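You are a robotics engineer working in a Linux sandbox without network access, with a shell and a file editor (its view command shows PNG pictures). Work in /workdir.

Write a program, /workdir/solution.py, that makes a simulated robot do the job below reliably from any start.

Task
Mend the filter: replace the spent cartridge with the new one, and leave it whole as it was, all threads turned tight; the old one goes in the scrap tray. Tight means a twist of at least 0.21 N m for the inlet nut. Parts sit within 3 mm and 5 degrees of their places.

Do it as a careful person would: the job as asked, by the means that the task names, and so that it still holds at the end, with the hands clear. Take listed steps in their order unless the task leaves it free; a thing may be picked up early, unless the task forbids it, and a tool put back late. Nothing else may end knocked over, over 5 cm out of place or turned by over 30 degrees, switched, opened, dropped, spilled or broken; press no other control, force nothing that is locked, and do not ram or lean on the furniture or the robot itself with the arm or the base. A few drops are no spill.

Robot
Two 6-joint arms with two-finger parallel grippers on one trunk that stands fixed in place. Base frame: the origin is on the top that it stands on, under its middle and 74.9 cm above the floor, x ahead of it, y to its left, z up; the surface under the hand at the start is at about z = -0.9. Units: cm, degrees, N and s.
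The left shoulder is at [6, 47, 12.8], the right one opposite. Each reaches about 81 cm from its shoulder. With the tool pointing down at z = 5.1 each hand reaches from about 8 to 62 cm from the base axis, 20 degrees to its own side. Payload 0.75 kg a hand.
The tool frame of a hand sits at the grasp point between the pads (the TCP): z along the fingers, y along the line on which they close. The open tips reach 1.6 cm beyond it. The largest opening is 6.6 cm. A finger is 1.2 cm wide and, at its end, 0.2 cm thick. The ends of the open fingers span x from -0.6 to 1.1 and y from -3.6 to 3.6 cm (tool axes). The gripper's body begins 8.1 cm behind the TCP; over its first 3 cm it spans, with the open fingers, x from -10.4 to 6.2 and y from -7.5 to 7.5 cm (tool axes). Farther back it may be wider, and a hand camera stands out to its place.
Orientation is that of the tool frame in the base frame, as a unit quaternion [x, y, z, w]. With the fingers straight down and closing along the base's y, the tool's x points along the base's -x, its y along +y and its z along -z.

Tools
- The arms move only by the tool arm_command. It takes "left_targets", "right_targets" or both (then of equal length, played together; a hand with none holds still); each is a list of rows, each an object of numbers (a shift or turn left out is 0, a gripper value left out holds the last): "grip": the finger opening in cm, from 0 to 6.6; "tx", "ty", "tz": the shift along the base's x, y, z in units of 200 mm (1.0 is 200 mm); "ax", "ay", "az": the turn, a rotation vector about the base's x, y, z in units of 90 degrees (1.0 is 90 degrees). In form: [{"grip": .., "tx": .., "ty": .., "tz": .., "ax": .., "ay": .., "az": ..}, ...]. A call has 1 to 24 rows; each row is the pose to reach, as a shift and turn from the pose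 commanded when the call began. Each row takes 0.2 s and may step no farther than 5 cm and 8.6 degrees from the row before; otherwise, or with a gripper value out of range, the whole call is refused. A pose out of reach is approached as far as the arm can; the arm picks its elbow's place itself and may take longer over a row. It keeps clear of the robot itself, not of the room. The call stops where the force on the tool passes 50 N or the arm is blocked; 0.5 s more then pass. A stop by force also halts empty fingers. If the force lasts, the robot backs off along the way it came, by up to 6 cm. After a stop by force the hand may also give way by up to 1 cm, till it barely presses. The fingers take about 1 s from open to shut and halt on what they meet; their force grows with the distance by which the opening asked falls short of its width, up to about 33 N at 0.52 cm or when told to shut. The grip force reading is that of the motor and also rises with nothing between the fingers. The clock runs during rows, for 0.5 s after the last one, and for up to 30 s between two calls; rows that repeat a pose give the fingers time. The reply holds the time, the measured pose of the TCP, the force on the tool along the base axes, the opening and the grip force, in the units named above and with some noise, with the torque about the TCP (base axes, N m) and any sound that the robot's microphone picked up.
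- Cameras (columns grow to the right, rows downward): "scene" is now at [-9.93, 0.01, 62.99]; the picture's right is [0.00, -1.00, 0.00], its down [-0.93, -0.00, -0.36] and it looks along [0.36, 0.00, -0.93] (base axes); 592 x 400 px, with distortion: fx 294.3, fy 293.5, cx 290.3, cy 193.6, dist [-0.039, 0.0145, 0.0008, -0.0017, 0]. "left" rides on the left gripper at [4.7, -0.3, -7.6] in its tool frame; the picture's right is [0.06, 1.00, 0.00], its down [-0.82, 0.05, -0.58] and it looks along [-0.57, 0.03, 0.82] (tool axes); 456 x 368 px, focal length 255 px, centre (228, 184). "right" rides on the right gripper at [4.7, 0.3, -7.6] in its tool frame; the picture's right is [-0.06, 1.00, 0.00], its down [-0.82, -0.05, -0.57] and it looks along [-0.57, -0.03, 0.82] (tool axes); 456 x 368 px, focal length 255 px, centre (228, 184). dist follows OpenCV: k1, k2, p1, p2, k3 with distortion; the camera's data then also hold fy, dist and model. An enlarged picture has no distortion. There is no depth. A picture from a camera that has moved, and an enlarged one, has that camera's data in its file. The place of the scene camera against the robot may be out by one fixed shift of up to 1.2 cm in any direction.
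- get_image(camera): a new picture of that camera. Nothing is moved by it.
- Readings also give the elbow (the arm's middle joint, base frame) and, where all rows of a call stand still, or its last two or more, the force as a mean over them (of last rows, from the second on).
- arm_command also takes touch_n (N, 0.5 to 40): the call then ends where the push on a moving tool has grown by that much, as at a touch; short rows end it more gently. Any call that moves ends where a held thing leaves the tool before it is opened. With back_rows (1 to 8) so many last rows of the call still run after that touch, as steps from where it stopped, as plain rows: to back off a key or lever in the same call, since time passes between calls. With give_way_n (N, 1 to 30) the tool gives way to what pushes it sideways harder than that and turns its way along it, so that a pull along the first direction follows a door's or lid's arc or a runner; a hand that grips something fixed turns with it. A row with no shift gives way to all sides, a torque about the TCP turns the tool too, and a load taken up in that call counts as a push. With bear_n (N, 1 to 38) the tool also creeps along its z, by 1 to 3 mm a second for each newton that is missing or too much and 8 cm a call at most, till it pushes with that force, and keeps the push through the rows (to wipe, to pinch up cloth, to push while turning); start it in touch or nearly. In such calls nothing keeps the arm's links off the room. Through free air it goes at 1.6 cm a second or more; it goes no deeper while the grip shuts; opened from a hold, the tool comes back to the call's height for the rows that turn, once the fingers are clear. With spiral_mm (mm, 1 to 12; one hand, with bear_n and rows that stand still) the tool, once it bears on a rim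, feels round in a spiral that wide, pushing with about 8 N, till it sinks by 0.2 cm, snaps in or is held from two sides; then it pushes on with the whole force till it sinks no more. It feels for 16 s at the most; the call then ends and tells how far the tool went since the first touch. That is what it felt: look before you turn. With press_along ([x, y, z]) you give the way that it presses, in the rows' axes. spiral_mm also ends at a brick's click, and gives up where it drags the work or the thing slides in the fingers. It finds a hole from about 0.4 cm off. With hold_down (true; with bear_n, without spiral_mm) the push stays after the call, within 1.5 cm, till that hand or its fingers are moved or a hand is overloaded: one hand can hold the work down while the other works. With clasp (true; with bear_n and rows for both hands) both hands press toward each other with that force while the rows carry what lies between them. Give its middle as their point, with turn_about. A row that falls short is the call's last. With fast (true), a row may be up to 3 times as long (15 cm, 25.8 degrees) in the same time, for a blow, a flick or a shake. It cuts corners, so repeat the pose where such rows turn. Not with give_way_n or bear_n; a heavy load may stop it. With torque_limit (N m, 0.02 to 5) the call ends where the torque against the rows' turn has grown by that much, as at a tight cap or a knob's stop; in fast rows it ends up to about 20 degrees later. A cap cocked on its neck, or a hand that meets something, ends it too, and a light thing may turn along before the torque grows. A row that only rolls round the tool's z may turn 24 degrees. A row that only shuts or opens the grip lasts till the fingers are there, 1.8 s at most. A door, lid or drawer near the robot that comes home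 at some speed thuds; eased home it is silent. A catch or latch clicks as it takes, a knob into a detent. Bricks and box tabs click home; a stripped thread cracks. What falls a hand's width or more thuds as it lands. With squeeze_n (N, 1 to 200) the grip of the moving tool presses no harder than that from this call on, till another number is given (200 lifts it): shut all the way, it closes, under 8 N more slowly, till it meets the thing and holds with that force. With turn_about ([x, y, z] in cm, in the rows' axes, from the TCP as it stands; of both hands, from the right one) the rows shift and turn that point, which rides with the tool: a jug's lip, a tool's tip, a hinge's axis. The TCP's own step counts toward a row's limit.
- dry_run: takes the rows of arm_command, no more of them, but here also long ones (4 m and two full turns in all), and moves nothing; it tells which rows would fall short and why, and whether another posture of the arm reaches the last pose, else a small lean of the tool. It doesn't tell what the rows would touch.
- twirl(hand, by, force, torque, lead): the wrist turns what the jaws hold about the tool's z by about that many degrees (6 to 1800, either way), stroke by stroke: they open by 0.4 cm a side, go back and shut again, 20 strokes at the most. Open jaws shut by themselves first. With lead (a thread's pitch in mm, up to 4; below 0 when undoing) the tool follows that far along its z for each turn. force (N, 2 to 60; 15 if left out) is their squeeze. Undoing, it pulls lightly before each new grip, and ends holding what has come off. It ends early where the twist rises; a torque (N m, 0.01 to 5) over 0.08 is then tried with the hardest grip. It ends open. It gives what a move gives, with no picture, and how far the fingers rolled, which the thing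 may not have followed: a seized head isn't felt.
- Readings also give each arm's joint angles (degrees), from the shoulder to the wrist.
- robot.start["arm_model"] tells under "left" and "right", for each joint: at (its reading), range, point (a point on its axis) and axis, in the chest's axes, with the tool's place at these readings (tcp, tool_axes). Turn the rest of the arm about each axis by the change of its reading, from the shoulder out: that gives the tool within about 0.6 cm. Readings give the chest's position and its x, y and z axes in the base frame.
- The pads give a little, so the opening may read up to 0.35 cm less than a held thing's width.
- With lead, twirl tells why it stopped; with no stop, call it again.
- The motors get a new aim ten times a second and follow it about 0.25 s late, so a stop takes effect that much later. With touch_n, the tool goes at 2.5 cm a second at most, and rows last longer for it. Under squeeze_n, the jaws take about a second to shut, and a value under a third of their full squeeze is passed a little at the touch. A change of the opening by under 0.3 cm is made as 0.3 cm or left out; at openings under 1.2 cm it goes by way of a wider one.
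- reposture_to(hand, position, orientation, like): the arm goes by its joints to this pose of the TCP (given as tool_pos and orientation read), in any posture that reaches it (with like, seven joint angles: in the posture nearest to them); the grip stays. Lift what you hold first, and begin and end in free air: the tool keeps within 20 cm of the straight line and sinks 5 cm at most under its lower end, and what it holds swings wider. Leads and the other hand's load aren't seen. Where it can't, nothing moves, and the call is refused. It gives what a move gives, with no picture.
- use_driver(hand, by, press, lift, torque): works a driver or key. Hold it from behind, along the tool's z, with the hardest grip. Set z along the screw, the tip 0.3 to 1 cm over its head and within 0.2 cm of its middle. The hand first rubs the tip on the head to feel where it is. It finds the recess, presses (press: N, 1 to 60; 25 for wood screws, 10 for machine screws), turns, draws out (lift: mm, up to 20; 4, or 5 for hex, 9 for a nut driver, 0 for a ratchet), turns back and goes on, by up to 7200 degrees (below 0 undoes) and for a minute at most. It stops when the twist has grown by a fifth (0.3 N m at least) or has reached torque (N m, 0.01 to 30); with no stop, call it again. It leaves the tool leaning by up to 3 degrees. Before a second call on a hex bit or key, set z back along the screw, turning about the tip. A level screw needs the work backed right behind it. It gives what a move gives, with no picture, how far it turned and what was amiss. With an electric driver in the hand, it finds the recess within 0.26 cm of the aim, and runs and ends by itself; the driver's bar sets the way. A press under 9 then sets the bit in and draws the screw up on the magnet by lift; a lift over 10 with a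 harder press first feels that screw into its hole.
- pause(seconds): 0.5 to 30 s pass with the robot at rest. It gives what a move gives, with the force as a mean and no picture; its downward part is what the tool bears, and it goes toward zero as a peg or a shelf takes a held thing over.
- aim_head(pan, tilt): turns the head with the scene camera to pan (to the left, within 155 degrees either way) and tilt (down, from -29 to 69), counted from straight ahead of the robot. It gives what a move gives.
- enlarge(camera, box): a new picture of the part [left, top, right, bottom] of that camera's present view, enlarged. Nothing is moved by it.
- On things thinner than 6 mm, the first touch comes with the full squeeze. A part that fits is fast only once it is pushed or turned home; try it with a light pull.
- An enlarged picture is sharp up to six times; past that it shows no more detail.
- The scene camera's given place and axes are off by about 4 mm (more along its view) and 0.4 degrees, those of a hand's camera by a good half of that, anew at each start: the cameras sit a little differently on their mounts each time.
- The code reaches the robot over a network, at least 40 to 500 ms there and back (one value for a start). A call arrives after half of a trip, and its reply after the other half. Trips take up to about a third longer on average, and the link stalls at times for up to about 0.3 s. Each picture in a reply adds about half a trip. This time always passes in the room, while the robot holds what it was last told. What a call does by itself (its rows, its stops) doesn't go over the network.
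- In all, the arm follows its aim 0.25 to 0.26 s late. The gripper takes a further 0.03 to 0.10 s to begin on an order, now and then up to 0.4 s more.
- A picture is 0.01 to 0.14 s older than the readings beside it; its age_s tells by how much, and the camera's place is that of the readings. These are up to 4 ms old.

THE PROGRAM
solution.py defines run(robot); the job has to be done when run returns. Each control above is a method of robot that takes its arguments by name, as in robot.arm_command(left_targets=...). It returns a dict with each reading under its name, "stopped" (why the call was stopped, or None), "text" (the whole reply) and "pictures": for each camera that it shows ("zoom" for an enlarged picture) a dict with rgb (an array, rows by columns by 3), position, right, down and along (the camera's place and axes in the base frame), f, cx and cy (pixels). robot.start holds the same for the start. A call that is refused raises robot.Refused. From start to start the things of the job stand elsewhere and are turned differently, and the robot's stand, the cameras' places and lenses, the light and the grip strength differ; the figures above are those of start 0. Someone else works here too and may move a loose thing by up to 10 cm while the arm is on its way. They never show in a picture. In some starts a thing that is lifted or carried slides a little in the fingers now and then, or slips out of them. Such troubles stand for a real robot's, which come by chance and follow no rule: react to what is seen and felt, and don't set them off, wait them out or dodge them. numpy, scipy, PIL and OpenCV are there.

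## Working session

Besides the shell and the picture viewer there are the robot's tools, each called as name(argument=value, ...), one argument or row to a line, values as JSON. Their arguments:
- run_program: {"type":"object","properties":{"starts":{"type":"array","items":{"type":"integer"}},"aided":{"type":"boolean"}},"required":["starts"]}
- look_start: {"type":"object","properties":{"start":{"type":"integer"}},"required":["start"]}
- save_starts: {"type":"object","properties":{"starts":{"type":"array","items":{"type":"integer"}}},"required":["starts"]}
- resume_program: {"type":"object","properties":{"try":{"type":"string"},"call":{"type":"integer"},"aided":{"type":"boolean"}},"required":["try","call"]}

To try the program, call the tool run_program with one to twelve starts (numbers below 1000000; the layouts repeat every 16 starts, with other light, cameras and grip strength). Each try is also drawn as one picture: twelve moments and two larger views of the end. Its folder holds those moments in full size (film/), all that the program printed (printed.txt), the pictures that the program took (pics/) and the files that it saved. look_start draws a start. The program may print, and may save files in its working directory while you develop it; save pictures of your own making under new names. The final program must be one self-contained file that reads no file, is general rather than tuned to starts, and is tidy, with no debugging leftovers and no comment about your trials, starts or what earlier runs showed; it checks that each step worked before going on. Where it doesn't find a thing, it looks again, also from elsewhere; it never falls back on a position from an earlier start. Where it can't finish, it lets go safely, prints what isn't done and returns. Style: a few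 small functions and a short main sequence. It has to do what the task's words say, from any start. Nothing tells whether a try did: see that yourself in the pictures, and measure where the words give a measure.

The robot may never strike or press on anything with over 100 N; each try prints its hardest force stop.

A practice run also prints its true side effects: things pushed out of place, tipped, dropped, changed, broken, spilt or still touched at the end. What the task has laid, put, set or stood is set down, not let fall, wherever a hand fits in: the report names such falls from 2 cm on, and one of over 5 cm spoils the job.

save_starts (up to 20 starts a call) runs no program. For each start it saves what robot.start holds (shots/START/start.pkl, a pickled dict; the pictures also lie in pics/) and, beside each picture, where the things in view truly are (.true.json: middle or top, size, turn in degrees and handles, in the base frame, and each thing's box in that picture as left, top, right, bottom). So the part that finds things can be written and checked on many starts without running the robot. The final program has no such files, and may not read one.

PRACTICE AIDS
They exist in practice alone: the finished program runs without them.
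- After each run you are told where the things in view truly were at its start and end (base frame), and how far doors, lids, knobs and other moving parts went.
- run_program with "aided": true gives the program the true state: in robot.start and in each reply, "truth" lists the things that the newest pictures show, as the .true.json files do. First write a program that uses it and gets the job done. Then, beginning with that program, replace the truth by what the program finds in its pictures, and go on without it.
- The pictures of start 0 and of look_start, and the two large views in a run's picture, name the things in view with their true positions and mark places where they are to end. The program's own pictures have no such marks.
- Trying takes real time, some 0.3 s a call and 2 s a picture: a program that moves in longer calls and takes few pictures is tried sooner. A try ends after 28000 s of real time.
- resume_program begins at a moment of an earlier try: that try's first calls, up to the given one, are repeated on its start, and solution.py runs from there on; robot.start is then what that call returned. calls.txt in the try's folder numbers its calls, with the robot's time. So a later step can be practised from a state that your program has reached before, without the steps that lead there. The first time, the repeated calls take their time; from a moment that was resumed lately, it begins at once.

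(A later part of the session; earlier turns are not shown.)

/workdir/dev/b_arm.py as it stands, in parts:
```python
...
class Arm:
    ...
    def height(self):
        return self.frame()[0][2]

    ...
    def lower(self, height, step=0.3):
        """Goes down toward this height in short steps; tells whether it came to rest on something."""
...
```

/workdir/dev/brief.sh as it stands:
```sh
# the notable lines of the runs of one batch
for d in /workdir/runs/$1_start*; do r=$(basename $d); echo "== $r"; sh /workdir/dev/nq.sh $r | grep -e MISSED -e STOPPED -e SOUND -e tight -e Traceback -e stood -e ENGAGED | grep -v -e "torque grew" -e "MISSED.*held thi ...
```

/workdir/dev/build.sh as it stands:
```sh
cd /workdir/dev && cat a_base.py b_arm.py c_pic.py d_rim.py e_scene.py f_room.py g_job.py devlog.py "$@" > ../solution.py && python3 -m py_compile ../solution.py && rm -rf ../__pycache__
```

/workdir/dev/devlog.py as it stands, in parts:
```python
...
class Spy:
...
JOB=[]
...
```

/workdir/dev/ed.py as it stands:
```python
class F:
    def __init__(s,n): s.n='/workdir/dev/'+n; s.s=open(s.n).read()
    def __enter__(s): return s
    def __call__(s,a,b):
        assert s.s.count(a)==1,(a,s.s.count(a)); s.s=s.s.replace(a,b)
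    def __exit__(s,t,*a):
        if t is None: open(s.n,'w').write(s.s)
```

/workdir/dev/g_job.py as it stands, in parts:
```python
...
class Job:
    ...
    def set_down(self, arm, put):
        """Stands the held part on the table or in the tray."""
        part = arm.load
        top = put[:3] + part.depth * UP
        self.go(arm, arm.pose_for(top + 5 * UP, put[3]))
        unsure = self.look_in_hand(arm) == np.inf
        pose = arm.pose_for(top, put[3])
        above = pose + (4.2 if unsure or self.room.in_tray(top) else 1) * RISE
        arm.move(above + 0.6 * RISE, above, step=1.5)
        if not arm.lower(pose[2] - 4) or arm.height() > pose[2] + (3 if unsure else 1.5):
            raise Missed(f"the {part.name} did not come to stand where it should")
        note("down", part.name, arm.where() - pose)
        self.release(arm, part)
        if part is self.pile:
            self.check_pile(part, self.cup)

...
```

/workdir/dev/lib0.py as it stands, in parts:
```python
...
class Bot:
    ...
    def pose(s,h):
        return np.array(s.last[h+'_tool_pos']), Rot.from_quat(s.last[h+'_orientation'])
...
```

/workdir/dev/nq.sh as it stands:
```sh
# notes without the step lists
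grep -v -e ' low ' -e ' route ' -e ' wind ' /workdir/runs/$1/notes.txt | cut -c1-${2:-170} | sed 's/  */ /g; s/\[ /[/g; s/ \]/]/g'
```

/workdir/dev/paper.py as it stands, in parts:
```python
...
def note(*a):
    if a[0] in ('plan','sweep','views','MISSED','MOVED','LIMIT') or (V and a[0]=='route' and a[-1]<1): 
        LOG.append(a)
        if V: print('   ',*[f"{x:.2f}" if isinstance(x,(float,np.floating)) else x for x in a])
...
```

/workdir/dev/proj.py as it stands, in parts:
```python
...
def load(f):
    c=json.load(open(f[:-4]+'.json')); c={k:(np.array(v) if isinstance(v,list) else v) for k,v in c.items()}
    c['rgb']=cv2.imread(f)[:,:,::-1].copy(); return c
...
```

run_program(
  starts=[3006,249,250,251,252,253,254,255,256,257,258,259],
  aided=true,
)

```text
start 3006: the program ran to its end; ended at 999 s after 628 calls; force stops 0; side effects: none; picture: runs/060_start3006/film.png
truly, at the start (base frame, cm): new cartridge middle [18.6, 11.9, 1.0], turned 135.0 degrees; filter housing middle [12.1, -9.1, 7.7], turned 102.0 degrees; inlet nut middle [12.1, -9.1, 13.6], turned 7.0 degrees; scrap top [8.0, 25.8, -0.4], turned 102.0 degrees; scrap tray middle [8.0, 25.8, 1.0], turned 102.0 degrees
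truly, at the end (base frame, cm): filter housing middle [12.2, -9.1, 7.7], turned 104.0 degrees; inlet nut middle [12.1, -9.1, 13.5], turned 177.0 degrees; spent cartridge middle [8.2, 24.8, 1.4], turned 59.0 degrees; scrap top [7.9, 25.7, -0.4], turned 102.0 degrees; scrap tray middle [7.9, 25.7, 1.0], turned 102.0 degrees
The filter is mended.

start 249: the program ran to its end; ended at 1050 s after 647 calls; force stops 0; side effects: none; picture: runs/060_start249/film.png
truly, at the start (base frame, cm): new cartridge middle [5.6, -9.0, 0.9], turned -131.0 degrees; filter housing middle [8.6, 4.4, 7.5], turned -93.0 degrees; inlet nut middle [8.6, 4.4, 13.3], turned 14.0 degrees; scrap top [1.7, -23.3, -0.5], turned -102.0 degrees; leaflet middle [24.5, -1.5, 11.6], turned -100.0 degrees; scrap tray middle [1.7, -23.3, 0.7], turned -102.0 degrees
truly, at the end (base frame, cm): filter housing middle [8.6, 4.5, 7.5], turned 34.0 degrees; inlet nut middle [8.6, 4.4, 13.2], turned -69.0 degrees; spent cartridge middle [1.7, -22.3, 1.3], turned -35.0 degrees; scrap top [1.7, -23.2, -0.5], turned -102.0 degrees
The filter is mended.

start 250: the program ran to its end; ended at 1089 s after 661 calls; force stops 0; side effects: none; picture: runs/060_start250/film.png
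truly, at the start (base frame, cm): new cartridge middle [11.0, 4.1, 1.1], turned 127.0 degrees; filter housing middle [20.3, 10.6, 7.7], turned -96.0 degrees; inlet nut middle [20.3, 10.6, 13.4], turned 51.0 degrees; scrap top [7.6, -17.1, -0.2], turned 76.0 degrees; leaflet middle [39.9, -4.1, 12.5], turned -98.0 degrees; scrap tray middle [7.6, -17.1, 1.1], turned 76.0 degrees
truly, at the end (base frame, cm): filter housing middle [20.3, 10.6, 7.7], turned -96.0 degrees; inlet nut middle [20.3, 10.6, 13.3], turned -33.0 degrees; spent cartridge middle [7.4, -16.6, 1.5], turned -81.0 degrees; scrap top [7.6, -17.1, -0.2], turned 76.0 degrees
The filter is mended.

start 251: the program ran to its end; ended at 1020 s after 573 calls; force stops 0; side effects: none; picture: runs/060_start251/film.png
truly, at the start (base frame, cm): new cartridge middle [15.0, -9.4, 1.2], turned 27.0 degrees; filter housing middle [11.9, 10.8, 7.9], turned -85.0 degrees; inlet nut middle [11.9, 10.8, 13.8], turned 128.0 degrees; scrap top [12.2, -24.3, -0.2], turned -85.0 degrees; leaflet middle [35.8, 9.7, 12.8], turned -75.0 degrees; scrap tray middle [12.2, -24.3, 1.1], turned -85.0 degrees
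truly, at the end (base frame, cm): filter housing middle [12.0, 10.8, 7.9], turned -84.0 degrees; inlet nut middle [11.9, 10.8, 13.7], turned 166.0 degrees; spent cartridge middle [11.7, -24.1, 1.6], turned -152.0 degrees; scrap top [12.2, -24.2, -0.2], turned -85.0 degrees; scrap tray middle [12.2, -24.2, 1.1], turned -85.0 degrees; leaflet middle [35.8, 9.7, 12.8], turned -75.0 degrees
The filter is mended.

start 252: the program ran to its end; ended at 1225 s after 802 calls; force stops 0; side effects: none; picture: runs/060_start252/film.png
truly, at the start (base frame, cm): new cartridge middle [-4.9, -14.2, 0.9], turned 50.0 degrees; filter housing middle [5.1, 9.0, 7.7], turned -93.0 degrees; inlet nut middle [5.1, 9.0, 13.5], turned -93.0 degrees; scrap top [0.4, -25.8, -0.5], turned -93.0 degrees; leaflet middle [24.5, 9.2, 12.8], turned -102.0 degrees; scrap tray middle [0.4, -25.8, 0.8], turned -93.0 degrees
truly, at the end (base frame, cm): filter housing middle [5.2, 9.0, 7.7], turned -99.0 degrees; inlet nut middle [5.1, 9.0, 13.5], turned -68.0 degrees; spent cartridge middle [0.4, -25.9, 1.3], turned -124.0 degrees; scrap top [0.4, -25.8, -0.5], turned -93.0 degrees; leaflet middle [24.5, 9.2, 12.8], turned -102.0 degrees
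The filter is mended.

start 253: the program ran to its end; ended at 882 s after 541 calls; force stops 0; side effects: none; picture: runs/060_start253/film.png
truly, at the start (base frame, cm): new cartridge middle [21.3, -5.0, 1.2], turned -69.0 degrees; filter housing middle [13.2, 5.4, 7.8], turned -102.0 degrees; inlet nut middle [13.2, 5.4, 13.5], turned -5.0 degrees; scrap top [2.9, -28.1, -0.1], turned -102.0 degrees; leaflet middle [45.1, -2.5, 12.3], turned -102.0 degrees; scrap tray middle [2.9, -28.1, 1.2], turned -102.0 degrees
truly, at the end (base frame, cm): filter housing middle [13.2, 5.4, 7.8], turned -104.0 degrees; inlet nut middle [13.2, 5.4, 13.5], turned -14.0 degrees; spent cartridge middle [3.1, -27.8, 1.6], turned -86.0 degrees; scrap top [2.9, -28.1, -0.1], turned -102.0 degrees; scrap tray middle [2.9, -28.1, 1.2], turned -102.0 degrees
The filter is mended.

start 254: the program ran to its end; ended at 1041 s after 628 calls; force stops 0; side effects: none; picture: runs/060_start254/film.png
truly, at the start (base frame, cm): new cartridge middle [18.6, 11.9, 1.0], turned 135.0 degrees; filter housing middle [12.1, -9.1, 7.7], turned 102.0 degrees; inlet nut middle [12.1, -9.1, 13.6], turned 7.0 degrees; scrap top [8.0, 25.8, -0.4], turned 102.0 degrees; scrap tray middle [8.0, 25.8, 1.0], turned 102.0 degrees
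truly, at the end (base frame, cm): filter housing middle [12.1, -9.2, 7.7], turned -122.0 degrees; inlet nut middle [12.1, -9.1, 13.5], turned 169.0 degrees; spent cartridge middle [7.5, 24.9, 1.4], turned 56.0 degrees; scrap top [8.0, 25.8, -0.4], turned 102.0 degrees; scrap tray middle [8.0, 25.8, 1.0], turned 102.0 degrees
The filter is mended.

start 255: the program ran to its end; ended at 989 s after 579 calls; force stops 0; side effects: none; picture: runs/060_start255/film.png
truly, at the start (base frame, cm): new cartridge middle [24.9, 11.4, 1.3], turned 72.0 degrees; filter housing middle [14.9, 10.0, 8.0], turned -101.0 degrees; inlet nut middle [14.9, 10.0, 13.7], turned -101.0 degrees; scrap top [5.3, -23.8, -0.1], turned -101.0 degrees; leaflet middle [42.1, -2.1, 12.4], turned -114.0 degrees; scrap tray middle [5.3, -23.8, 1.2], turned -101.0 degrees
truly, at the end (base frame, cm): new cartridge middle [14.9, 10.0, 6.2], turned -2.0 degrees; filter housing middle [14.9, 10.0, 8.0], turned -102.0 degrees; inlet nut middle [14.9, 10.0, 13.7], turned -66.0 degrees; spent cartridge middle [4.7, -23.8, 1.7], turned -149.0 degrees; scrap top [5.3, -23.7, -0.1], turned -101.0 degrees; scrap tray middle [5.3, -23.7, 1.2], turned -101.0 degrees
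The filter is mended.

start 256: the program ran to its end; ended at 1114 s after 610 calls; force stops 0; side effects: none; picture: runs/060_start256/film.png
truly, at the start (base frame, cm): new cartridge middle [9.6, -3.0, 0.9], turned 155.0 degrees; filter housing middle [9.9, 11.0, 7.5], turned -100.0 degrees; inlet nut middle [9.9, 11.0, 13.3], turned -94.0 degrees; scrap top [1.1, -23.0, -0.5], turned -100.0 degrees
truly, at the end (base frame, cm): filter housing middle [10.0, 11.1, 7.5], turned -100.0 degrees; inlet nut middle [9.9, 11.0, 13.2], turned 52.0 degrees; spent cartridge middle [1.0, -23.0, 1.3], turned -129.0 degrees; scrap top [1.1, -23.0, -0.5], turned -100.0 degrees
The filter is mended.

start 257: the program ran to its end; ended at 1125 s after 584 calls; force stops 0; side effects: none; picture: runs/060_start257/film.png
truly, at the start (base frame, cm): new cartridge middle [8.6, -9.6, 1.2], turned -152.0 degrees; filter housing middle [17.4, 9.0, 7.8], turned -94.0 degrees; inlet nut middle [17.4, 9.0, 13.7], turned 126.0 degrees; scrap top [12.1, -25.8, -0.2], turned -94.0 degrees; leaflet middle [44.8, 6.5, 13.4], turned -114.0 degrees; scrap tray middle [12.1, -25.8, 1.1], turned -94.0 degrees
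truly, at the end (base frame, cm): filter housing middle [17.3, 9.0, 7.8], turned 4.0 degrees; inlet nut middle [17.4, 9.0, 13.4], turned -166.0 degrees; spent cartridge middle [11.9, -25.6, 1.6], turned -142.0 degrees; scrap top [12.1, -25.8, -0.2], turned -94.0 degrees; scrap tray middle [12.1, -25.8, 1.1], turned -94.0 degrees
The filter is mended.

start 258: the program ran to its end; ended at 1077 s after 586 calls; force stops 0; side effects: none; picture: runs/060_start258/film.png
truly, at the start (base frame, cm): new cartridge middle [9.3, -7.4, 1.3], turned -179.0 degrees; filter housing middle [12.4, 10.3, 8.2], turned -90.0 degrees; inlet nut middle [12.4, 10.3, 14.2], turned -90.0 degrees; scrap top [9.2, -24.6, -0.2], turned -90.0 degrees; leaflet middle [33.6, 14.0, 13.4], turned -75.0 degrees; scrap tray middle [9.2, -24.6, 1.2], turned -90.0 degrees
truly, at the end (base frame, cm): filter housing middle [12.4, 10.3, 8.2], turned -76.0 degrees; inlet nut middle [12.4, 10.3, 14.2], turned 143.0 degrees; spent cartridge middle [9.1, -24.7, 1.7], turned -166.0 degrees; scrap top [9.3, -24.6, -0.2], turned -90.0 degrees; leaflet middle [33.6, 14.0, 13.4], turned -75.0 degrees; scrap tray middle [9.3, -24.6, 1.2], turned -90.0 degrees
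The filter is mended.

start 259: the program ran to its end; ended at 1017 s after 601 calls; force stops 0; side effects: none; picture: runs/060_start259/film.png
truly, at the start (base frame, cm): new cartridge middle [16.7, -8.2, 1.0], turned 142.0 degrees; filter housing middle [14.4, 8.7, 7.7], turned -99.0 degrees; inlet nut middle [14.4, 8.7, 13.5], turned 56.0 degrees; scrap top [5.8, -25.4, -0.5], turned -99.0 degrees; leaflet middle [44.2, 17.0, 11.6], turned -104.0 degrees; scrap tray middle [5.8, -25.4, 0.8], turned -99.0 degrees
truly, at the end (base frame, cm): filter housing middle [14.5, 8.7, 7.7], turned -102.0 degrees; inlet nut middle [14.4, 8.7, 13.4], turned 111.0 degrees; spent cartridge middle [6.0, -25.4, 1.3], turned -45.0 degrees; scrap top [5.8, -25.4, -0.5], turned -99.0 degrees; leaflet middle [44.2, 17.0, 11.6], turned -104.0 degrees; scrap tray middle [5.8, -25.4, 0.8], turned -99.0 degrees
The filter is mended.
```

```bash
cd /workdir/dev; sh brief.sh 060; sh nq.sh 060_start3006 | sed -n '/in hand inlet/,/plan housing/p' | head -30 | cut -c1-150
```

```text
== 060_start249
[638] tight [0.43 0.59]
== 060_start250
[228] MISSED the spent cartridge did not come to stand where it should
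[652] tight [0.23 0.1 0.22 0.28 0.36 0.44 0.49]
== 060_start251
[564] tight [0.52]
== 060_start252
[793] tight [0.5]
== 060_start253
[532] tight [0.35 0.38 0.47]
== 060_start254
[619] tight [0.31 0.28 0.26 0.16 0.17 0.24 0.31 0.44 0.54]
== 060_start255
[570] tight [0.29 0.37 0.45]
== 060_start256
[601] tight [0.47]
== 060_start257
[575] tight [0.53]
== 060_start258
[577] tight [0.32 0.4 0.57]
== 060_start259
[592] tight [0.28 0.21 0.33 0.52]
== 060_start3006
[619] tight [0.47]
[128] in hand inlet nut [0.03 0.01 -0.23] [-1.01 -1.83 0.03] 1.15 [1.01] 2.86
[132] in hand inlet nut [0.01 -0.01 0.04] [0.52 1.73 -0.03] 1.22 [1.18] 2.86
[138] down inlet nut [0.07 0.02 -0.11 -0.09 -0.46 -0.08]
[142] look inlet nut [6.06 -23.96 1.88] [-0.01 0.02 0.05] 1.35
[146] spot inlet nut 1.20 [6.55 -24.26 1.54] [0.49 -0.3 -0.34] 1.07
[147] spot new cartridge 1.20 [19.86 11.56 2.75] [0.16 0.07 -0.33] 1.26
[147] plan housing [3.1] right [13.12 -9.48 10.87 0. 0. 0.] [16. -28. 6.84 0. 0. 0.] True
[477] in hand inlet nut [-0. 0.15 -0.07] [0.12 0.55 0.] 1.20 [1.15] 2.86
[478] sweep -150.00 150.00 10.82 10.13
[481] in hand inlet nut [-0.02 -0.01 0.05] [0.33 -0.5 -0.] 1.15 [1.05] 2.86
[498] thread inlet nut [0.01 0.02 -1.45 -0.11 0.14 0.09] -0.85
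[505] look inlet nut [13.12 -9.48 15.89] [-0.01 -0.02 -0.17] 1.20
[512] grasp inlet nut [0.02 0.03 -0.06 -0.12 0.05 -0.17] 2.89 3.06
[520] look inlet nut [13.11 -9.47 15.73] [-0.04 -0.03 0.04] 1.22
[526] grasp inlet nut [-0. 0.02 -0.02 -0.27 -0.22 -0.14] 2.87 3.06
[534] look inlet nut [13.12 -9.5 15.64] [-0.05 -0.04 0.06] 1.24
[542] grasp inlet nut [-0.01 0. 0.04 -0.54 -0.03 0.05] 2.87 3.06
[550] look inlet nut [13.12 -9.51 15.51] [-0.04 -0.01 0.09] 1.22
[554] grasp inlet nut [-0.01 -0.02 0.02 0.16 0.02 -0.05] 2.87 3.06
[562] look inlet nut [13.11 -9.51 15.44] [-0.02 -0.01 0.12] 1.21
[565] grasp inlet nut [0.02 0.03 -0.06 0.47 -0.11 -0.] 2.86 3.06
[573] look inlet nut [13.11 -9.47 15.3] [-0.1 -0.02 0.] 1.20
[583] grasp inlet nut [-0.03 -0. -0.28 -0.49 0.05 -0.14] 2.87 3.06
[591] look inlet nut [13.15 -9.5 15.18] [0.12 0.02 0.04] 1.19
[595] grasp inlet nut [-0.02 0.02 -0.02 0.18 -0.12 0.02] 2.87 3.06
[603] look inlet nut [13.11 -9.48 15.04] [-0.05 -0.1 0.1] 1.20
[607] grasp inlet nut [-0.01 0. -0.14 -0.02 0.01 0.32] 2.86 3.06
[610] STOPPED stopped in row 11 (right hand): the torque grew by the amount asked; the commanded pose is now the measured one
[614] look inlet nut [13.13 -9.48 15.01] [-0.03 -0.04 0.17] 1.15
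[618] grasp inlet nut [-0.02 -0.03 0. 0.45 0.19 -0.11] 2.92 3.06
```

```bash
cd /workdir/runs; n=0; for d in 0[2-6]*; do [ -f $d/notes.txt ] && { c=$(wc -l < $d/calls.txt); [ $c -gt 400 ] && n=$((n+1)); grep -B3 "STOPPED.*held thing" $d/notes.txt | grep -e "in hand" -e grasp -e STOPPED | cut -c1-60 | sed "s/^/$d /"; }; done; echo $n
```

```text
027_start34 [589] grasp inlet nut [ 0.03  0.04 -0.03 -0.19 -0.03 -0.  ] 
027_start34 [590] STOPPED stopped in row 9 (left hand): the held thing l
027_start34 [839] in hand inlet nut [ 0.03 -0.06 -0.17] [-0.8   0.41  0.
027_start34 [841] STOPPED stopped in row 7 (left hand): the held thing l
028_start44 [323] grasp spent cartridge [-0.03 -0.01 -0.    0.01  0.1   
028_start44 [325] STOPPED stopped in row 5 (right hand): the held thing 
028_start46 [68] grasp inlet nut [ -0.04  -0.05  -0.14 316.15  -0.05   0
028_start46 [70] STOPPED stopped in row 8 (right hand): the held thing l
028_start46 [108] grasp inlet nut [ -0.     0.04   0.04 317.84  -0.15   
028_start46 [109] STOPPED stopped in row 9 (right hand): the held thing 
028_start46 [151] grasp inlet nut [ -0.02  -0.01  -0.37 314.38   0.5    
028_start46 [152] STOPPED stopped in row 9 (right hand): the held thing 
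028_start46 [191] grasp inlet nut [  0.03   0.03   0.03 316.05   0.16   
028_start46 [192] STOPPED stopped in row 9 (right hand): the held thing 
028_start46 [220] STOPPED stopped in row 5 (right hand): the held thing 
028_start46 [258] grasp inlet nut [ -0.    -0.     0.05 314.52   0.15   
028_start46 [259] STOPPED stopped in row 9 (right hand): the held thing 
028_start46 [296] grasp inlet nut [  0.03   0.08  -0.08 313.75  -0.17  -
028_start46 [297] STOPPED stopped in row 9 (right hand): the held thing 
032_start80 [428] grasp inlet nut [ 0.02  0.   -0.05  0.17 -0.1  -0.38] 
032_start80 [429] STOPPED stopped in row 7 (left hand): the held thing l
036_start86 [116] in hand inlet nut [-0.    0.01 -0.13] [ 0.2  -0.35  0.
036_start86 [118] STOPPED stopped in row 15 (left hand): the held thing 
036_start93 [223] grasp spent cartridge [-0.09 -0.04 -0.04 -0.26  0.11  
036_start93 [225] STOPPED stopped in row 4 (right hand): the held thing 
036_start93 [301] grasp new cartridge [ 0.03 -0.08 -0.14 -0.34 -0.32 -0.
036_start93 [303] in hand new cartridge [-0.04  0.03 -0.08] [-0.06 -0.14
036_start93 [305] STOPPED stopped in row 5 (left hand): the held thing l
036_start95 [540] grasp housing [ 0.01 -0.04  0.05 -0.05 -0.1   0.05] 4.
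036_start95 [542] in hand housing [ 0.06 -0.03 -0.15] [ 0.09 -0.41  0.  
036_start95 [543] STOPPED stopped in row 5 (left hand): the held thing l
039_start34 [133] in hand inlet nut [ 0.05  0.08 -0.11] [-1.03 -0.3   0.
039_start34 [136] STOPPED stopped in row 2 (left hand): the held thing l
039_start95 [123] STOPPED stopped in row 5 (left hand): the held thing l
039_start95 [142] grasp inlet nut [ 0.03  0.01 -0.15  0.09  0.21  0.13] 
039_start95 [143] STOPPED stopped in row 10 (left hand): the held thing 
040_start106 [420] grasp inlet nut [-0.02 -0.03 -0.02  0.42  0.15 -0.01] 
040_start106 [421] STOPPED stopped in row 6 (left hand): the held thing l
040_start107 [293] grasp new cartridge [ 0.03 -0.14  0.13  0.3   0.25  0.
040_start107 [295] in hand new cartridge [ 0.    0.   -0.05] [ 0.75 -0.23
040_start107 [296] STOPPED stopped in row 5 (left hand): the held thing l
040_start108 [180] STOPPED stopped in row 8 (left hand): the held thing l
041_start137 [480] grasp inlet nut [-0.01  0.05 -0.07 -0.01 -0.21  0.03] 
041_start137 [481] STOPPED stopped in row 7 (left hand): the held thing l
053_start175 [144] grasp housing [-0.06 -0.05 -0.    0.26 -0.15 -0.11] 4.
053_start175 [146] in hand housing [ 0.03 -0.02 -0.15] [-0.67 -0.    0.  
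053_start175 [147] STOPPED stopped in row 10 (left hand): the held thing 
056_start222 [156] grasp housing [-0.05 -0.13 -0.23  0.18 -0.48  0.02] 5.
056_start222 [158] in hand housing [ 0.05 -0.02  0.03] [-0.55 -0.14 -0.  
056_start222 [159] STOPPED stopped in row 8 (right hand): the held thing 
163
```

```bash
cd /workdir/dev; PYTHONPATH=. python3 - <<'E'
from ed import F
with F('g_job.py') as rep:
    rep('''        if not arm.lower(pose[2] - 4) or arm.height() > pose[2] + (3 if unsure else 1.5):
''','''        highest = pose[2] + (3 if unsure else 1.5)
        if not any(arm.lower(pose[2] - 4) and arm.height() < highest for _ in range(2)):      # a joint may stick once
''')
E
cat > x_drop.py <<'E'

# experiment: carried parts leave the fingers at random
_ga=Spy.__getattr__
def _ga2(s,name):
    g=_ga(s,name)
    if name!='arm_command': return g
    def h(**kw):
        job=JOB[0]
        if not hasattr(job,'chaos'):
            job.chaos=np.random.default_rng(int(s.start['pictures']['scene']['rgb'].sum())); job.drops=0
        key=[k for k in kw if 'targets' in k][0]; rows=kw[key]
        arm=[a for a in job.arms if key.startswith(a.name)][0]
        if arm.load and arm.load is not job.pile and len(rows)>5 and job.drops<3 and job.chaos.random()<0.009*len(rows):
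            k=int(job.chaos.integers(1,len(rows)-1)); job.drops+=1
            rows=[dict(r) for r in rows[:k+3]]; rows[k]['grip']=min(6.6,arm.width+0.7)
            r=g(**{key:rows}); r=g(**{key:[{'grip':0.0}]})
            note('DROP',arm.load.name,r[arm.name+'_tool_pos']); print('drop',arm.load.name,end='; ')
            return dict(r,stopped='the held thing left')
        return g(**kw)
    return h
Spy.__getattr__=_ga2
E
sh build.sh x_drop.py
```

```text
(no output)
```

run_program(
  starts=[260,261,262,263,264,265,266,267,268,269,270,271],
  aided=true,
)

```text
start 260: the program ran to its end; ended at 1288 s after 792 calls; force stops 0; side effects: none; picture: runs/061_start260/film.png
truly, at the start (base frame, cm): new cartridge middle [8.3, -9.4, 1.8], turned 59.0 degrees; filter housing middle [10.7, 9.0, 8.7], turned -96.0 degrees; inlet nut middle [10.7, 9.0, 14.9], turned -139.0 degrees; scrap top [4.3, -25.5, 0.4], turned -96.0 degrees; leaflet middle [35.3, -0.8, 13.3], turned -84.0 degrees; scrap tray middle [4.3, -25.5, 1.8], turned -96.0 degrees
truly, at the end (base frame, cm): inlet screen middle [10.7, 9.0, 12.3], turned -101.0 degrees; filter housing middle [10.7, 9.0, 8.7], turned -97.0 degrees; inlet nut middle [24.1, -10.5, 1.5], turned 54.0 degrees; spent cartridge middle [4.2, -24.9, 2.2], turned -131.0 degrees; scrap top [4.3, -25.5, 0.4], turned -96.0 degrees; scrap tray middle [4.3, -25.5, 1.8], turned -96.0 degrees
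drop housing; drop inlet nut; Stopped, as the inlet nut is not where it was. Not done: inlet nut fitted to the filter.

start 261: the program ran to its end; ended at 1277 s after 677 calls; force stops 0; side effects: none; picture: runs/061_start261/film.png
truly, at the start (base frame, cm): new cartridge middle [27.8, 7.3, 0.9], turned -83.0 degrees; filter housing middle [19.8, 11.9, 7.6], turned -93.0 degrees; inlet nut middle [19.8, 11.9, 13.7], turned 64.0 degrees; scrap top [15.2, -22.9, -0.6], turned -93.0 degrees; leaflet middle [43.9, -2.3, 11.5], turned -89.0 degrees; scrap tray middle [15.2, -22.9, 0.7], turned -93.0 degrees
truly, at the end (base frame, cm): new cartridge middle [19.8, 11.9, 5.8], turned -100.0 degrees; filter housing middle [19.7, 11.9, 7.6], turned -90.0 degrees; inlet nut middle [19.8, 11.9, 13.5], turned -57.0 degrees; spent cartridge middle [13.0, -21.7, 1.6], turned 96.0 degrees; scrap top [15.2, -22.9, -0.6], turned -93.0 degrees; scrap tray middle [15.2, -22.9, 0.7], turned -93.0 degrees
drop spent cartridge; drop spent cartridge; drop spent cartridge; The filter is mended.

start 262: the program ran to its end; ended at 1192 s after 761 calls; force stops 0; side effects: none; picture: runs/061_start262/film.png
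truly, at the start (base frame, cm): new cartridge middle [12.8, -8.5, 1.2], turned -123.0 degrees; filter housing middle [12.6, 12.6, 8.2], turned -100.0 degrees; inlet nut middle [12.6, 12.6, 14.5], turned -37.0 degrees; scrap top [3.7, -21.4, -0.3], turned -100.0 degrees; leaflet middle [39.3, 14.1, 12.4], turned -118.0 degrees
truly, at the end (base frame, cm): filter housing middle [12.5, 12.6, 8.2], turned 72.0 degrees; inlet nut middle [12.6, 12.6, 14.2], turned 137.0 degrees; spent cartridge middle [4.1, -20.7, 1.6], turned -60.0 degrees; scrap top [3.7, -21.4, -0.3], turned -100.0 degrees; leaflet middle [39.3, 14.1, 12.4], turned -118.0 degrees
drop inlet nut; drop inlet nut; drop housing; The filter is mended.

start 263: the program ran to its end; ended at 1263 s after 781 calls; force stops 0; side effects: none; picture: runs/061_start263/film.png
truly, at the start (base frame, cm): new cartridge middle [23.7, 7.1, 1.7], turned -136.0 degrees; filter housing middle [13.4, 8.3, 8.6], turned -78.0 degrees; inlet nut middle [13.4, 8.3, 14.6], turned 46.0 degrees; scrap top [22.2, -12.8, 0.3], turned -163.0 degrees; leaflet middle [45.1, 18.4, 13.7], turned -73.0 degrees
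truly, at the end (base frame, cm): new cartridge middle [13.3, 8.4, 6.8], turned 166.0 degrees; filter housing middle [13.4, 8.4, 8.6], turned -141.0 degrees; inlet nut middle [13.4, 8.3, 14.5], turned -87.0 degrees; spent cartridge middle [21.5, -13.0, 2.1], turned -100.0 degrees; scrap top [22.2, -12.8, 0.3], turned -163.0 degrees; leaflet middle [45.1, 18.4, 13.7], turned -73.0 degrees; scrap tray middle [22.2, -12.8, 1.5], turned -163.0 degrees
drop inlet nut; drop spent cartridge; The filter is mended.

start 264: the program ran to its end; ended at 1337 s after 821 calls; force stops 0; side effects: none; picture: runs/061_start264/film.png
truly, at the start (base frame, cm): new cartridge middle [17.5, 6.9, 1.8], turned -60.0 degrees; filter housing middle [13.8, -11.4, 8.8], turned 100.0 degrees; inlet nut middle [13.8, -11.4, 14.8], turned 40.0 degrees; scrap top [10.4, 23.6, 0.4], turned 100.0 degrees; scrap tray middle [10.4, 23.6, 1.7], turned 100.0 degrees
truly, at the end (base frame, cm): filter housing middle [13.7, -11.4, 8.8], turned 90.0 degrees; inlet nut middle [13.8, -11.4, 14.7], turned -163.0 degrees; spent cartridge middle [10.8, 22.9, 2.2], turned 142.0 degrees; scrap top [10.4, 23.6, 0.4], turned 100.0 degrees; scrap tray middle [10.4, 23.6, 1.7], turned 100.0 degrees
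drop inlet nut; The filter is mended.

start 265: the program ran to its end; ended at 644 s after 389 calls; force stops 0; side effects: sf spent was dropped, not set down; picture: runs/061_start265/film.png
truly, at the start (base frame, cm): new cartridge middle [5.6, -9.0, 0.9], turned -131.0 degrees; filter housing middle [8.6, 4.4, 7.5], turned -93.0 degrees; inlet nut middle [8.6, 4.4, 13.3], turned 14.0 degrees; scrap top [1.7, -23.3, -0.5], turned -102.0 degrees; leaflet middle [24.5, -1.5, 11.6], turned -100.0 degrees; scrap tray middle [1.7, -23.3, 0.7], turned -102.0 degrees
truly, at the end (base frame, cm): outlet screen middle [8.6, 4.4, 3.5], turned -93.0 degrees; new cartridge middle [5.2, -9.9, 0.9], turned -135.0 degrees; mineral bead cup middle [10.2, 26.5, 0.1], turned -54.0 degrees; sediment pad middle [10.2, 26.5, 1.6], turned -54.0 degrees; inlet screen middle [10.2, 26.4, 2.6], turned -54.0 degrees; filter housing middle [-7.6, 13.8, 3.6], turned -83.0 degrees; inlet nut middle [2.3, 19.9, 0.3], turned 124.0 degrees; spent cartridge middle [10.0, -10.1, 1.2], turned 28.0 degrees; scrap top [1.7, -23.3, -0.5], turned -102.0 degrees
drop housing; drop spent cartridge; Stopped, as the spent cartridge is nowhere to be seen. Not done: spent cartridge put in the scrap tray; new cartridge fitted to the filter; pile of rings fitted to the filter; housing fitted to the filter; inlet nut fitted to the filter.

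start 266: the program ran to its end; ended at 899 s after 527 calls; force stops 1, the hardest at 54 N; side effects: none; picture: runs/061_start266/film.png
truly, at the start (base frame, cm): new cartridge middle [11.0, 4.1, 1.1], turned 127.0 degrees; filter housing middle [20.3, 10.6, 7.7], turned -96.0 degrees; inlet nut middle [20.3, 10.6, 13.4], turned 51.0 degrees; scrap top [7.6, -17.1, -0.2], turned 76.0 degrees; leaflet middle [39.9, -4.1, 12.5], turned -98.0 degrees; scrap tray middle [7.6, -17.1, 1.1], turned 76.0 degrees
truly, at the end (base frame, cm): filter housing middle [20.3, 10.6, 7.7], turned -97.0 degrees; inlet nut middle [18.6, 19.1, 0.8], turned -65.0 degrees; spent cartridge middle [8.9, -15.8, 1.5], turned -112.0 degrees; scrap top [7.6, -17.1, -0.2], turned 76.0 degrees
drop spent cartridge; drop inlet nut; drop inlet nut; Stopped, as no hand can get at the fallen inlet nut. Not done: inlet nut fitted to the filter.

start 267: the program ran to its end; ended at 506 s after 293 calls; force stops 0; side effects: none; picture: runs/061_start267/film.png
truly, at the start (base frame, cm): new cartridge middle [15.0, -9.3, 1.2], turned 27.0 degrees; filter housing middle [11.9, 10.8, 7.9], turned -85.0 degrees; inlet nut middle [11.9, 10.8, 13.8], turned 128.0 degrees; scrap top [12.2, -24.3, -0.2], turned -85.0 degrees; leaflet middle [35.8, 9.7, 12.8], turned -75.0 degrees; scrap tray middle [12.2, -24.3, 1.1], turned -85.0 degrees
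truly, at the end (base frame, cm): outlet screen middle [11.9, 10.8, 3.8], turned -85.0 degrees; new cartridge middle [15.0, -9.3, 1.2], turned 27.0 degrees; mineral bead cup middle [11.9, 10.8, 8.9], turned -85.0 degrees; sediment pad middle [11.9, 10.8, 10.4], turned -85.0 degrees; inlet screen middle [11.9, 10.8, 11.4], turned -85.0 degrees; filter housing middle [22.6, 42.8, 2.0], turned -7.0 degrees; inlet nut middle [0.1, 22.1, 0.6], turned -170.0 degrees; spent cartridge middle [11.9, 10.8, 6.1], turned -85.0 degrees; scrap top [12.2, -24.3, -0.2], turned -85.0 degrees; scrap tray middle [12.2, -24.3, 1.1], turned -85.0 degrees; leaflet middle [35.8, 9.7, 12.8], turned -75.0 degrees
drop housing; drop housing; Stopped, as the housing is nowhere to be seen. Not done: housing set aside; pile of rings set aside; spent cartridge put in the scrap tray; new cartridge fitted to the filter; pile of rings fitted to the filter; housing fitted to the filter; inlet nut fitted to the filter.

start 268: the program ran to its end; ended at 647 s after 339 calls; force stops 0; side effects: sf spent was dropped, not set down; picture: runs/061_start268/film.png
truly, at the start (base frame, cm): new cartridge middle [-4.9, -14.2, 0.9], turned 50.0 degrees; filter housing middle [5.1, 9.0, 7.7], turned -93.0 degrees; inlet nut middle [5.1, 9.0, 13.5], turned -93.0 degrees; scrap top [0.4, -25.8, -0.5], turned -93.0 degrees; leaflet middle [24.5, 9.2, 12.8], turned -102.0 degrees; scrap tray middle [0.4, -25.8, 0.8], turned -93.0 degrees
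truly, at the end (base frame, cm): outlet screen middle [5.2, 9.0, 3.6], turned -93.0 degrees; new cartridge middle [-4.9, -14.2, 0.9], turned 50.0 degrees; mineral bead cup middle [-1.6, 26.1, 0.0], turned -97.0 degrees; sediment pad middle [-1.7, 26.1, 1.6], turned -97.0 degrees; inlet screen middle [-1.7, 26.1, 2.6], turned -97.0 degrees; filter housing middle [-9.5, 15.8, 3.7], turned -135.0 degrees; inlet nut middle [8.3, 24.2, 0.3], turned -165.0 degrees; spent cartridge middle [9.7, 1.3, 1.2], turned -56.0 degrees; scrap top [0.4, -25.8, -0.5], turned -93.0 degrees; leaflet middle [24.5, 9.2, 12.8], turned -102.0 degrees
drop spent cartridge; Stopped, as no hand can get at the fallen spent cartridge. Not done: spent cartridge put in the scrap tray; new cartridge fitted to the filter; pile of rings fitted to the filter; housing fitted to the filter; inlet nut fitted to the filter.

start 269: the program ran to its end; ended at 1205 s after 752 calls; force stops 0; side effects: none; picture: runs/061_start269/film.png
truly, at the start (base frame, cm): new cartridge middle [21.3, -5.0, 1.2], turned -69.0 degrees; filter housing middle [13.2, 5.4, 7.8], turned -102.0 degrees; inlet nut middle [13.2, 5.4, 13.5], turned -5.0 degrees; scrap top [2.9, -28.1, -0.1], turned -102.0 degrees; leaflet middle [45.1, -2.5, 12.3], turned -102.0 degrees; scrap tray middle [2.9, -28.1, 1.2], turned -102.0 degrees
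truly, at the end (base frame, cm): filter housing middle [13.3, 5.4, 7.8], turned 60.0 degrees; inlet nut middle [13.2, 5.4, 13.5], turned 18.0 degrees; spent cartridge middle [2.9, -27.8, 1.6], turned -88.0 degrees; scrap top [2.9, -28.1, -0.1], turned -102.0 degrees; scrap tray middle [2.9, -28.1, 1.2], turned -102.0 degrees
drop housing; drop inlet nut; drop inlet nut; The filter is mended.

start 270: the program ran to its end; ended at 1065 s after 627 calls; force stops 0; side effects: none; picture: runs/061_start270/film.png
truly, at the start (base frame, cm): new cartridge middle [18.6, 11.9, 1.0], turned 135.0 degrees; filter housing middle [12.1, -9.1, 7.7], turned 102.0 degrees; inlet nut middle [12.1, -9.1, 13.6], turned 7.0 degrees; scrap top [8.0, 25.8, -0.4], turned 102.0 degrees; scrap tray middle [8.0, 25.8, 1.0], turned 102.0 degrees
truly, at the end (base frame, cm): filter housing middle [12.1, -9.1, 7.7], turned 124.0 degrees; inlet nut middle [12.1, -9.1, 13.5], turned -159.0 degrees; spent cartridge middle [7.2, 24.7, 1.4], turned 55.0 degrees; scrap top [8.0, 25.8, -0.4], turned 102.0 degrees; scrap tray middle [8.0, 25.8, 1.0], turned 102.0 degrees
drop inlet nut; The filter is mended.

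start 271: the program ran to its end; ended at 1274 s after 746 calls; force stops 0; side effects: none; picture: runs/061_start271/film.png
truly, at the start (base frame, cm): new cartridge middle [24.9, 11.4, 1.3], turned 72.0 degrees; filter housing middle [14.9, 10.0, 8.0], turned -101.0 degrees; inlet nut middle [14.9, 10.0, 13.7], turned -101.0 degrees; scrap top [5.3, -23.8, -0.1], turned -101.0 degrees; leaflet middle [42.1, -2.1, 12.4], turned -114.0 degrees; scrap tray middle [5.3, -23.8, 1.2], turned -101.0 degrees
truly, at the end (base frame, cm): new cartridge middle [14.9, 10.0, 6.2], turned -2.0 degrees; filter housing middle [14.9, 10.0, 8.0], turned 163.0 degrees; inlet nut middle [14.9, 10.0, 13.7], turned -144.0 degrees; spent cartridge middle [4.7, -24.5, 1.7], turned -129.0 degrees; scrap top [5.3, -23.6, -0.1], turned -101.0 degrees; scrap tray middle [5.3, -23.6, 1.2], turned -101.0 degrees
drop spent cartridge; drop inlet nut; The filter is mended.
```

```bash
cd /workdir/dev; cat > last.sh <<'E'
# the notes after the last drop
sh nq.sh $1 150 | grep -v -e ' view ' -e ' views ' -e STOPPED -e 'spot.*1.20 .* 1\.[0-9]*$' -e 'spot.* 0\.[0-3][0-9]$' -e 'SOUND' | awk '/DROP/{n=0} {a[n++]=$0} END{for(i=0;i<n&&i<'${2:-22}';i++)print a[i]}'
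E
for s in 260 265 266 267 268; do echo "== $s"; sh last.sh 061_start$s 18; done
```

```text
== 260
[684] DROP inlet nut [10.78, 9.68, 17.35]
[684] MISSED the left hand did not get there (the held thing left)
[694] spot inlet nut 1.20 [10.7 9.08 13.89] [0.1 0.04 -2.15] 0.55
[694] plan inlet nut [6.65 0.] left [10.59 9.04 15.59 0. 0. 0.] [10.59 9.04 15.59 0. 0. 0.] True
[694] sweep -150.00 150.00 8.96 7.76
[697] look inlet nut [10.51 8.49 16.7] [-0.09 -0.55 0.66] 0.35
[697] MISSED the inlet nut is not where it was
[707] spot inlet nut 1.20 [10.7 9.08 13.89] [0.1 0.04 -2.15] 0.55
[707] plan inlet nut [6.65 0.] left [10.59 9.04 15.59 0. 0. 0.] [10.59 9.04 15.59 0. 0. 0.] True
[707] sweep -150.00 150.00 8.96 7.76
[710] look inlet nut [10.6 8.57 16.79] [0. -0.47 0.75] 0.37
[710] MISSED the inlet nut is not where it was
[720] spot inlet nut 1.20 [10.7 9.08 13.89] [0.1 0.04 -2.15] 0.55
[720] plan inlet nut [6.65 0.] left [10.59 9.04 15.59 0. 0. 0.] [10.59 9.04 15.59 0. 0. 0.] True
[720] sweep -150.00 150.00 8.96 7.76
[723] look inlet nut [10.56 8.62 16.74] [-0.04 -0.42 0.7] 0.36
[723] MISSED the inlet nut is not where it was
[733] spot inlet nut 1.20 [10.7 9.08 13.89] [0.1 0.04 -2.15] 0.54
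== 265
[291] DROP spent cartridge [6.46, -10.2, 21.68]
[291] MISSED the right hand did not get there (the held thing left)
[300] spot spent cartridge 11 [16.78 -9.89 0.17] [10.32 -0.21 -2.72] 0.64
[301] spot new cartridge 1.20 [4.94 -9.62 2.13] [-0.24 -0.96 -0.76] 0.55
[302] spot new cartridge 11 [16.78 -9.9 0.17] [11.59 -1.25 -2.72] 0.63
[303] spot new cartridge 2.50 [4.93 -9.6 2.22] [0.41 -0.48 -0.67] 0.51
[307] spot spent cartridge 11 [16.77 -9.89 0.17] [10.32 -0.21 -2.72] 0.64
[311] fallen spent cartridge [8.23 -10.29 1.43] [5.03 -10. 2.75] [0.02 -0.01 1.] 1.35
[313] fallen spent cartridge [10.15 4.06 1.43] [8.21 4.26 3.79] [-0.01 0.05 1.] 0.65
[315] fallen spent cartridge [10.15 4.06 1.43] [10.28 1.95 2.79] [0. 0.01 1.] 0.50
[317] fallen spent cartridge [10.15 4.06 1.43] [8.03 4.31 3.87] [0.03 0.08 1.] 0.65
[319] fallen spent cartridge [10.15 4.06 1.43] [8.41 4.11 3.82] [-0.03 0.05 1.] 0.62
[321] fallen spent cartridge [10.15 4.06 1.43] [8.42 4.28 3.82] [-0.03 0.05 1.] 0.64
[323] fallen spent cartridge [10.15 4.06 1.43] [7.2 1.23 2.61] [-0.03 -0.05 1.] 0.52
[325] fallen spent cartridge [10.15 4.06 1.43] [8.33 4.19 3.78] [-0.01 0.05 1.] 0.63
[327] fallen spent cartridge [10.15 4.06 1.43] [7.77 5.86 3.48] [0.03 -0.03 1.] 0.49
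[329] fallen spent cartridge [10.15 4.06 1.43] [7.98 1.54 2.54] [-0.12 -0.11 0.99] 0.51
[331] fallen spent cartridge [10.15 4.06 1.43] [8.09 4.23 3.78] [0.01 0.05 1.] 0.61
== 266
[464] DROP inlet nut [22.93, 22.81, 23.64]
[464] MISSED the left hand did not get there (the held thing left)
[471] spot inlet nut 11 [17.78 19.01 -0.97] [-5.01 -3.82 -2.75] 0.52
[472] spot inlet nut 2.50 [18.37 19.02 0.87] [0.56 0.62 -0.92] 0.43
[474] spot inlet nut 2.50 [41.11 -21.25 4.53] [-1. 0.32 2.75] 0.57
[479] spot inlet nut 11 [17.78 19.02 -0.97] [-5.02 -3.81 -2.75] 0.51
[480] spot inlet nut 2.50 [18.37 19. 0.88] [0.56 0.6 -0.91] 0.43
[482] spot inlet nut 2.50 [41.11 -21.25 4.53] [-1. 0.6 2.75] 0.57
[486] fallen inlet nut [17.97 18.28 0.87] [17.49 19.92 0.13] [-0.36 0.93 -0.] 0.55
[488] fallen inlet nut [17.97 18.28 0.87] [19.39 19.5 0.71] [0.91 0.41 -0.] 1.05
[488] plan turn inlet nut [67.99 68.32 inf inf] left [19. 19.32 1.48 -89.12 50. 0.] [8. 22. 1.35 0. -40. 0.]
[498] MISSED the left hand did not get there (stopped in row 5 (left hand): the force on the tool passed its limit at 54 N (the readings are from afte
[505] spot inlet nut 1.20 [19.09 19.06 -0.5] [1.12 0.78 -2.28] 0.42
[506] spot inlet nut 11 [17.78 19.01 -0.97] [-0.18 0.72 -2.75] 0.53
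[507] spot inlet nut 2.50 [18.39 19.02 0.81] [0.58 0.62 -0.98] 0.43
[509] spot inlet nut 2.50 [41.1 -21.25 4.53] [-1. 0.6 2.75] 0.57
[513] spot inlet nut 1.20 [19.13 19.09 -0.59] [1.17 0.81 -2.37] 0.41
[514] spot inlet nut 11 [17.78 19.01 -0.97] [-0.18 0.72 -2.75] 0.54
== 267
[180] DROP housing [18.91, 34.35, 21.97]
[180] MISSED the left hand did not get there (the held thing left)
[187] spot housing 11 [19.03 33.49 10.24] [0.74 -0.66 1.87] 0.47
[192] spot housing 11 [18.72 33.13 10.77] [0.43 -1.02 2.4] 0.46
[196] fallen housing [22.73 42.05 1.86] [20.68 41.04 8.7] [0.25 -0.17 0.95] 0.39
[199] fallen housing [22.73 42.05 1.86] [20.98 42.8 7.39] [-0.11 0.1 0.99] 0.39
[201] fallen housing [22.73 42.05 1.86] [22.92 47.49 2.17] [0.12 0.99 0.01] 1.04
[201] plan turn housing [24.93 27.91 inf inf] left [22.71 45.82 2.91 -89.85 50. 0.] [10. 26. 6.69 30. -40. 0.]
[203] MISSED the left hand did not get there (out of reach)
[212] spot housing 11 [18.88 33.35 10.46] [-3.85 -8.7 2.09] 0.49
[217] spot housing 11 [19.52 34.1 9.35] [-3.21 -7.95 0.98] 0.45
[221] fallen housing [22.68 42.07 1.86] [20.82 42.7 8.34] [0.07 -0.02 1.] 0.39
[224] fallen housing [22.68 42.07 1.86] [23.05 47.25 2.02] [0.14 0.99 0.05] 1.06
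[224] plan turn housing [26.9 33.73 inf inf] left [22.82 45.59 2.65 -89.94 50. 0.] [10. 28. 6.69 30. -40. 0.]
[226] MISSED the left hand did not get there (out of reach)
[235] spot housing 11 [18.64 33.1 10.85] [-4.04 -8.97 2.48] 0.43
[240] spot housing 11 [18.65 33.05 10.85] [-4.03 -9.02 2.48] 0.40
[244] fallen housing [22.66 42.18 1.86] [23.05 47.23 1.74] [0.1 0.99 0.11] 0.91
== 268
[314] DROP spent cartridge [7.15, -1.7, 22.4]
[314] MISSED the right hand did not get there (the held thing left)
[323] spot spent cartridge 11 [15.76 0.41 -0.09] [8.59 2.42 -2.73] 0.72
[328] spot spent cartridge 11 [15.76 0.41 -0.09] [8.59 2.43 -2.73] 0.72
[332] fallen spent cartridge [8.06 3.69 1.15] [8.1 2.21 1.8] [-0.02 0.04 1.] 0.32
[334] fallen spent cartridge [8.06 3.69 1.15] [5.57 7.78 1.5] [-0.13 0.99 0.] 0.30
[336] fallen spent cartridge [8.06 3.69 1.15] [10.34 1.87 1.07] [0.83 0.56 0.02] 0.94
[336] plan turn spent cartridge [inf inf inf inf inf inf inf inf inf inf inf inf inf inf inf inf] left [9.61 1.38 1.8 -59.52 50. 0.] [-
[339] cpu 31.33
```

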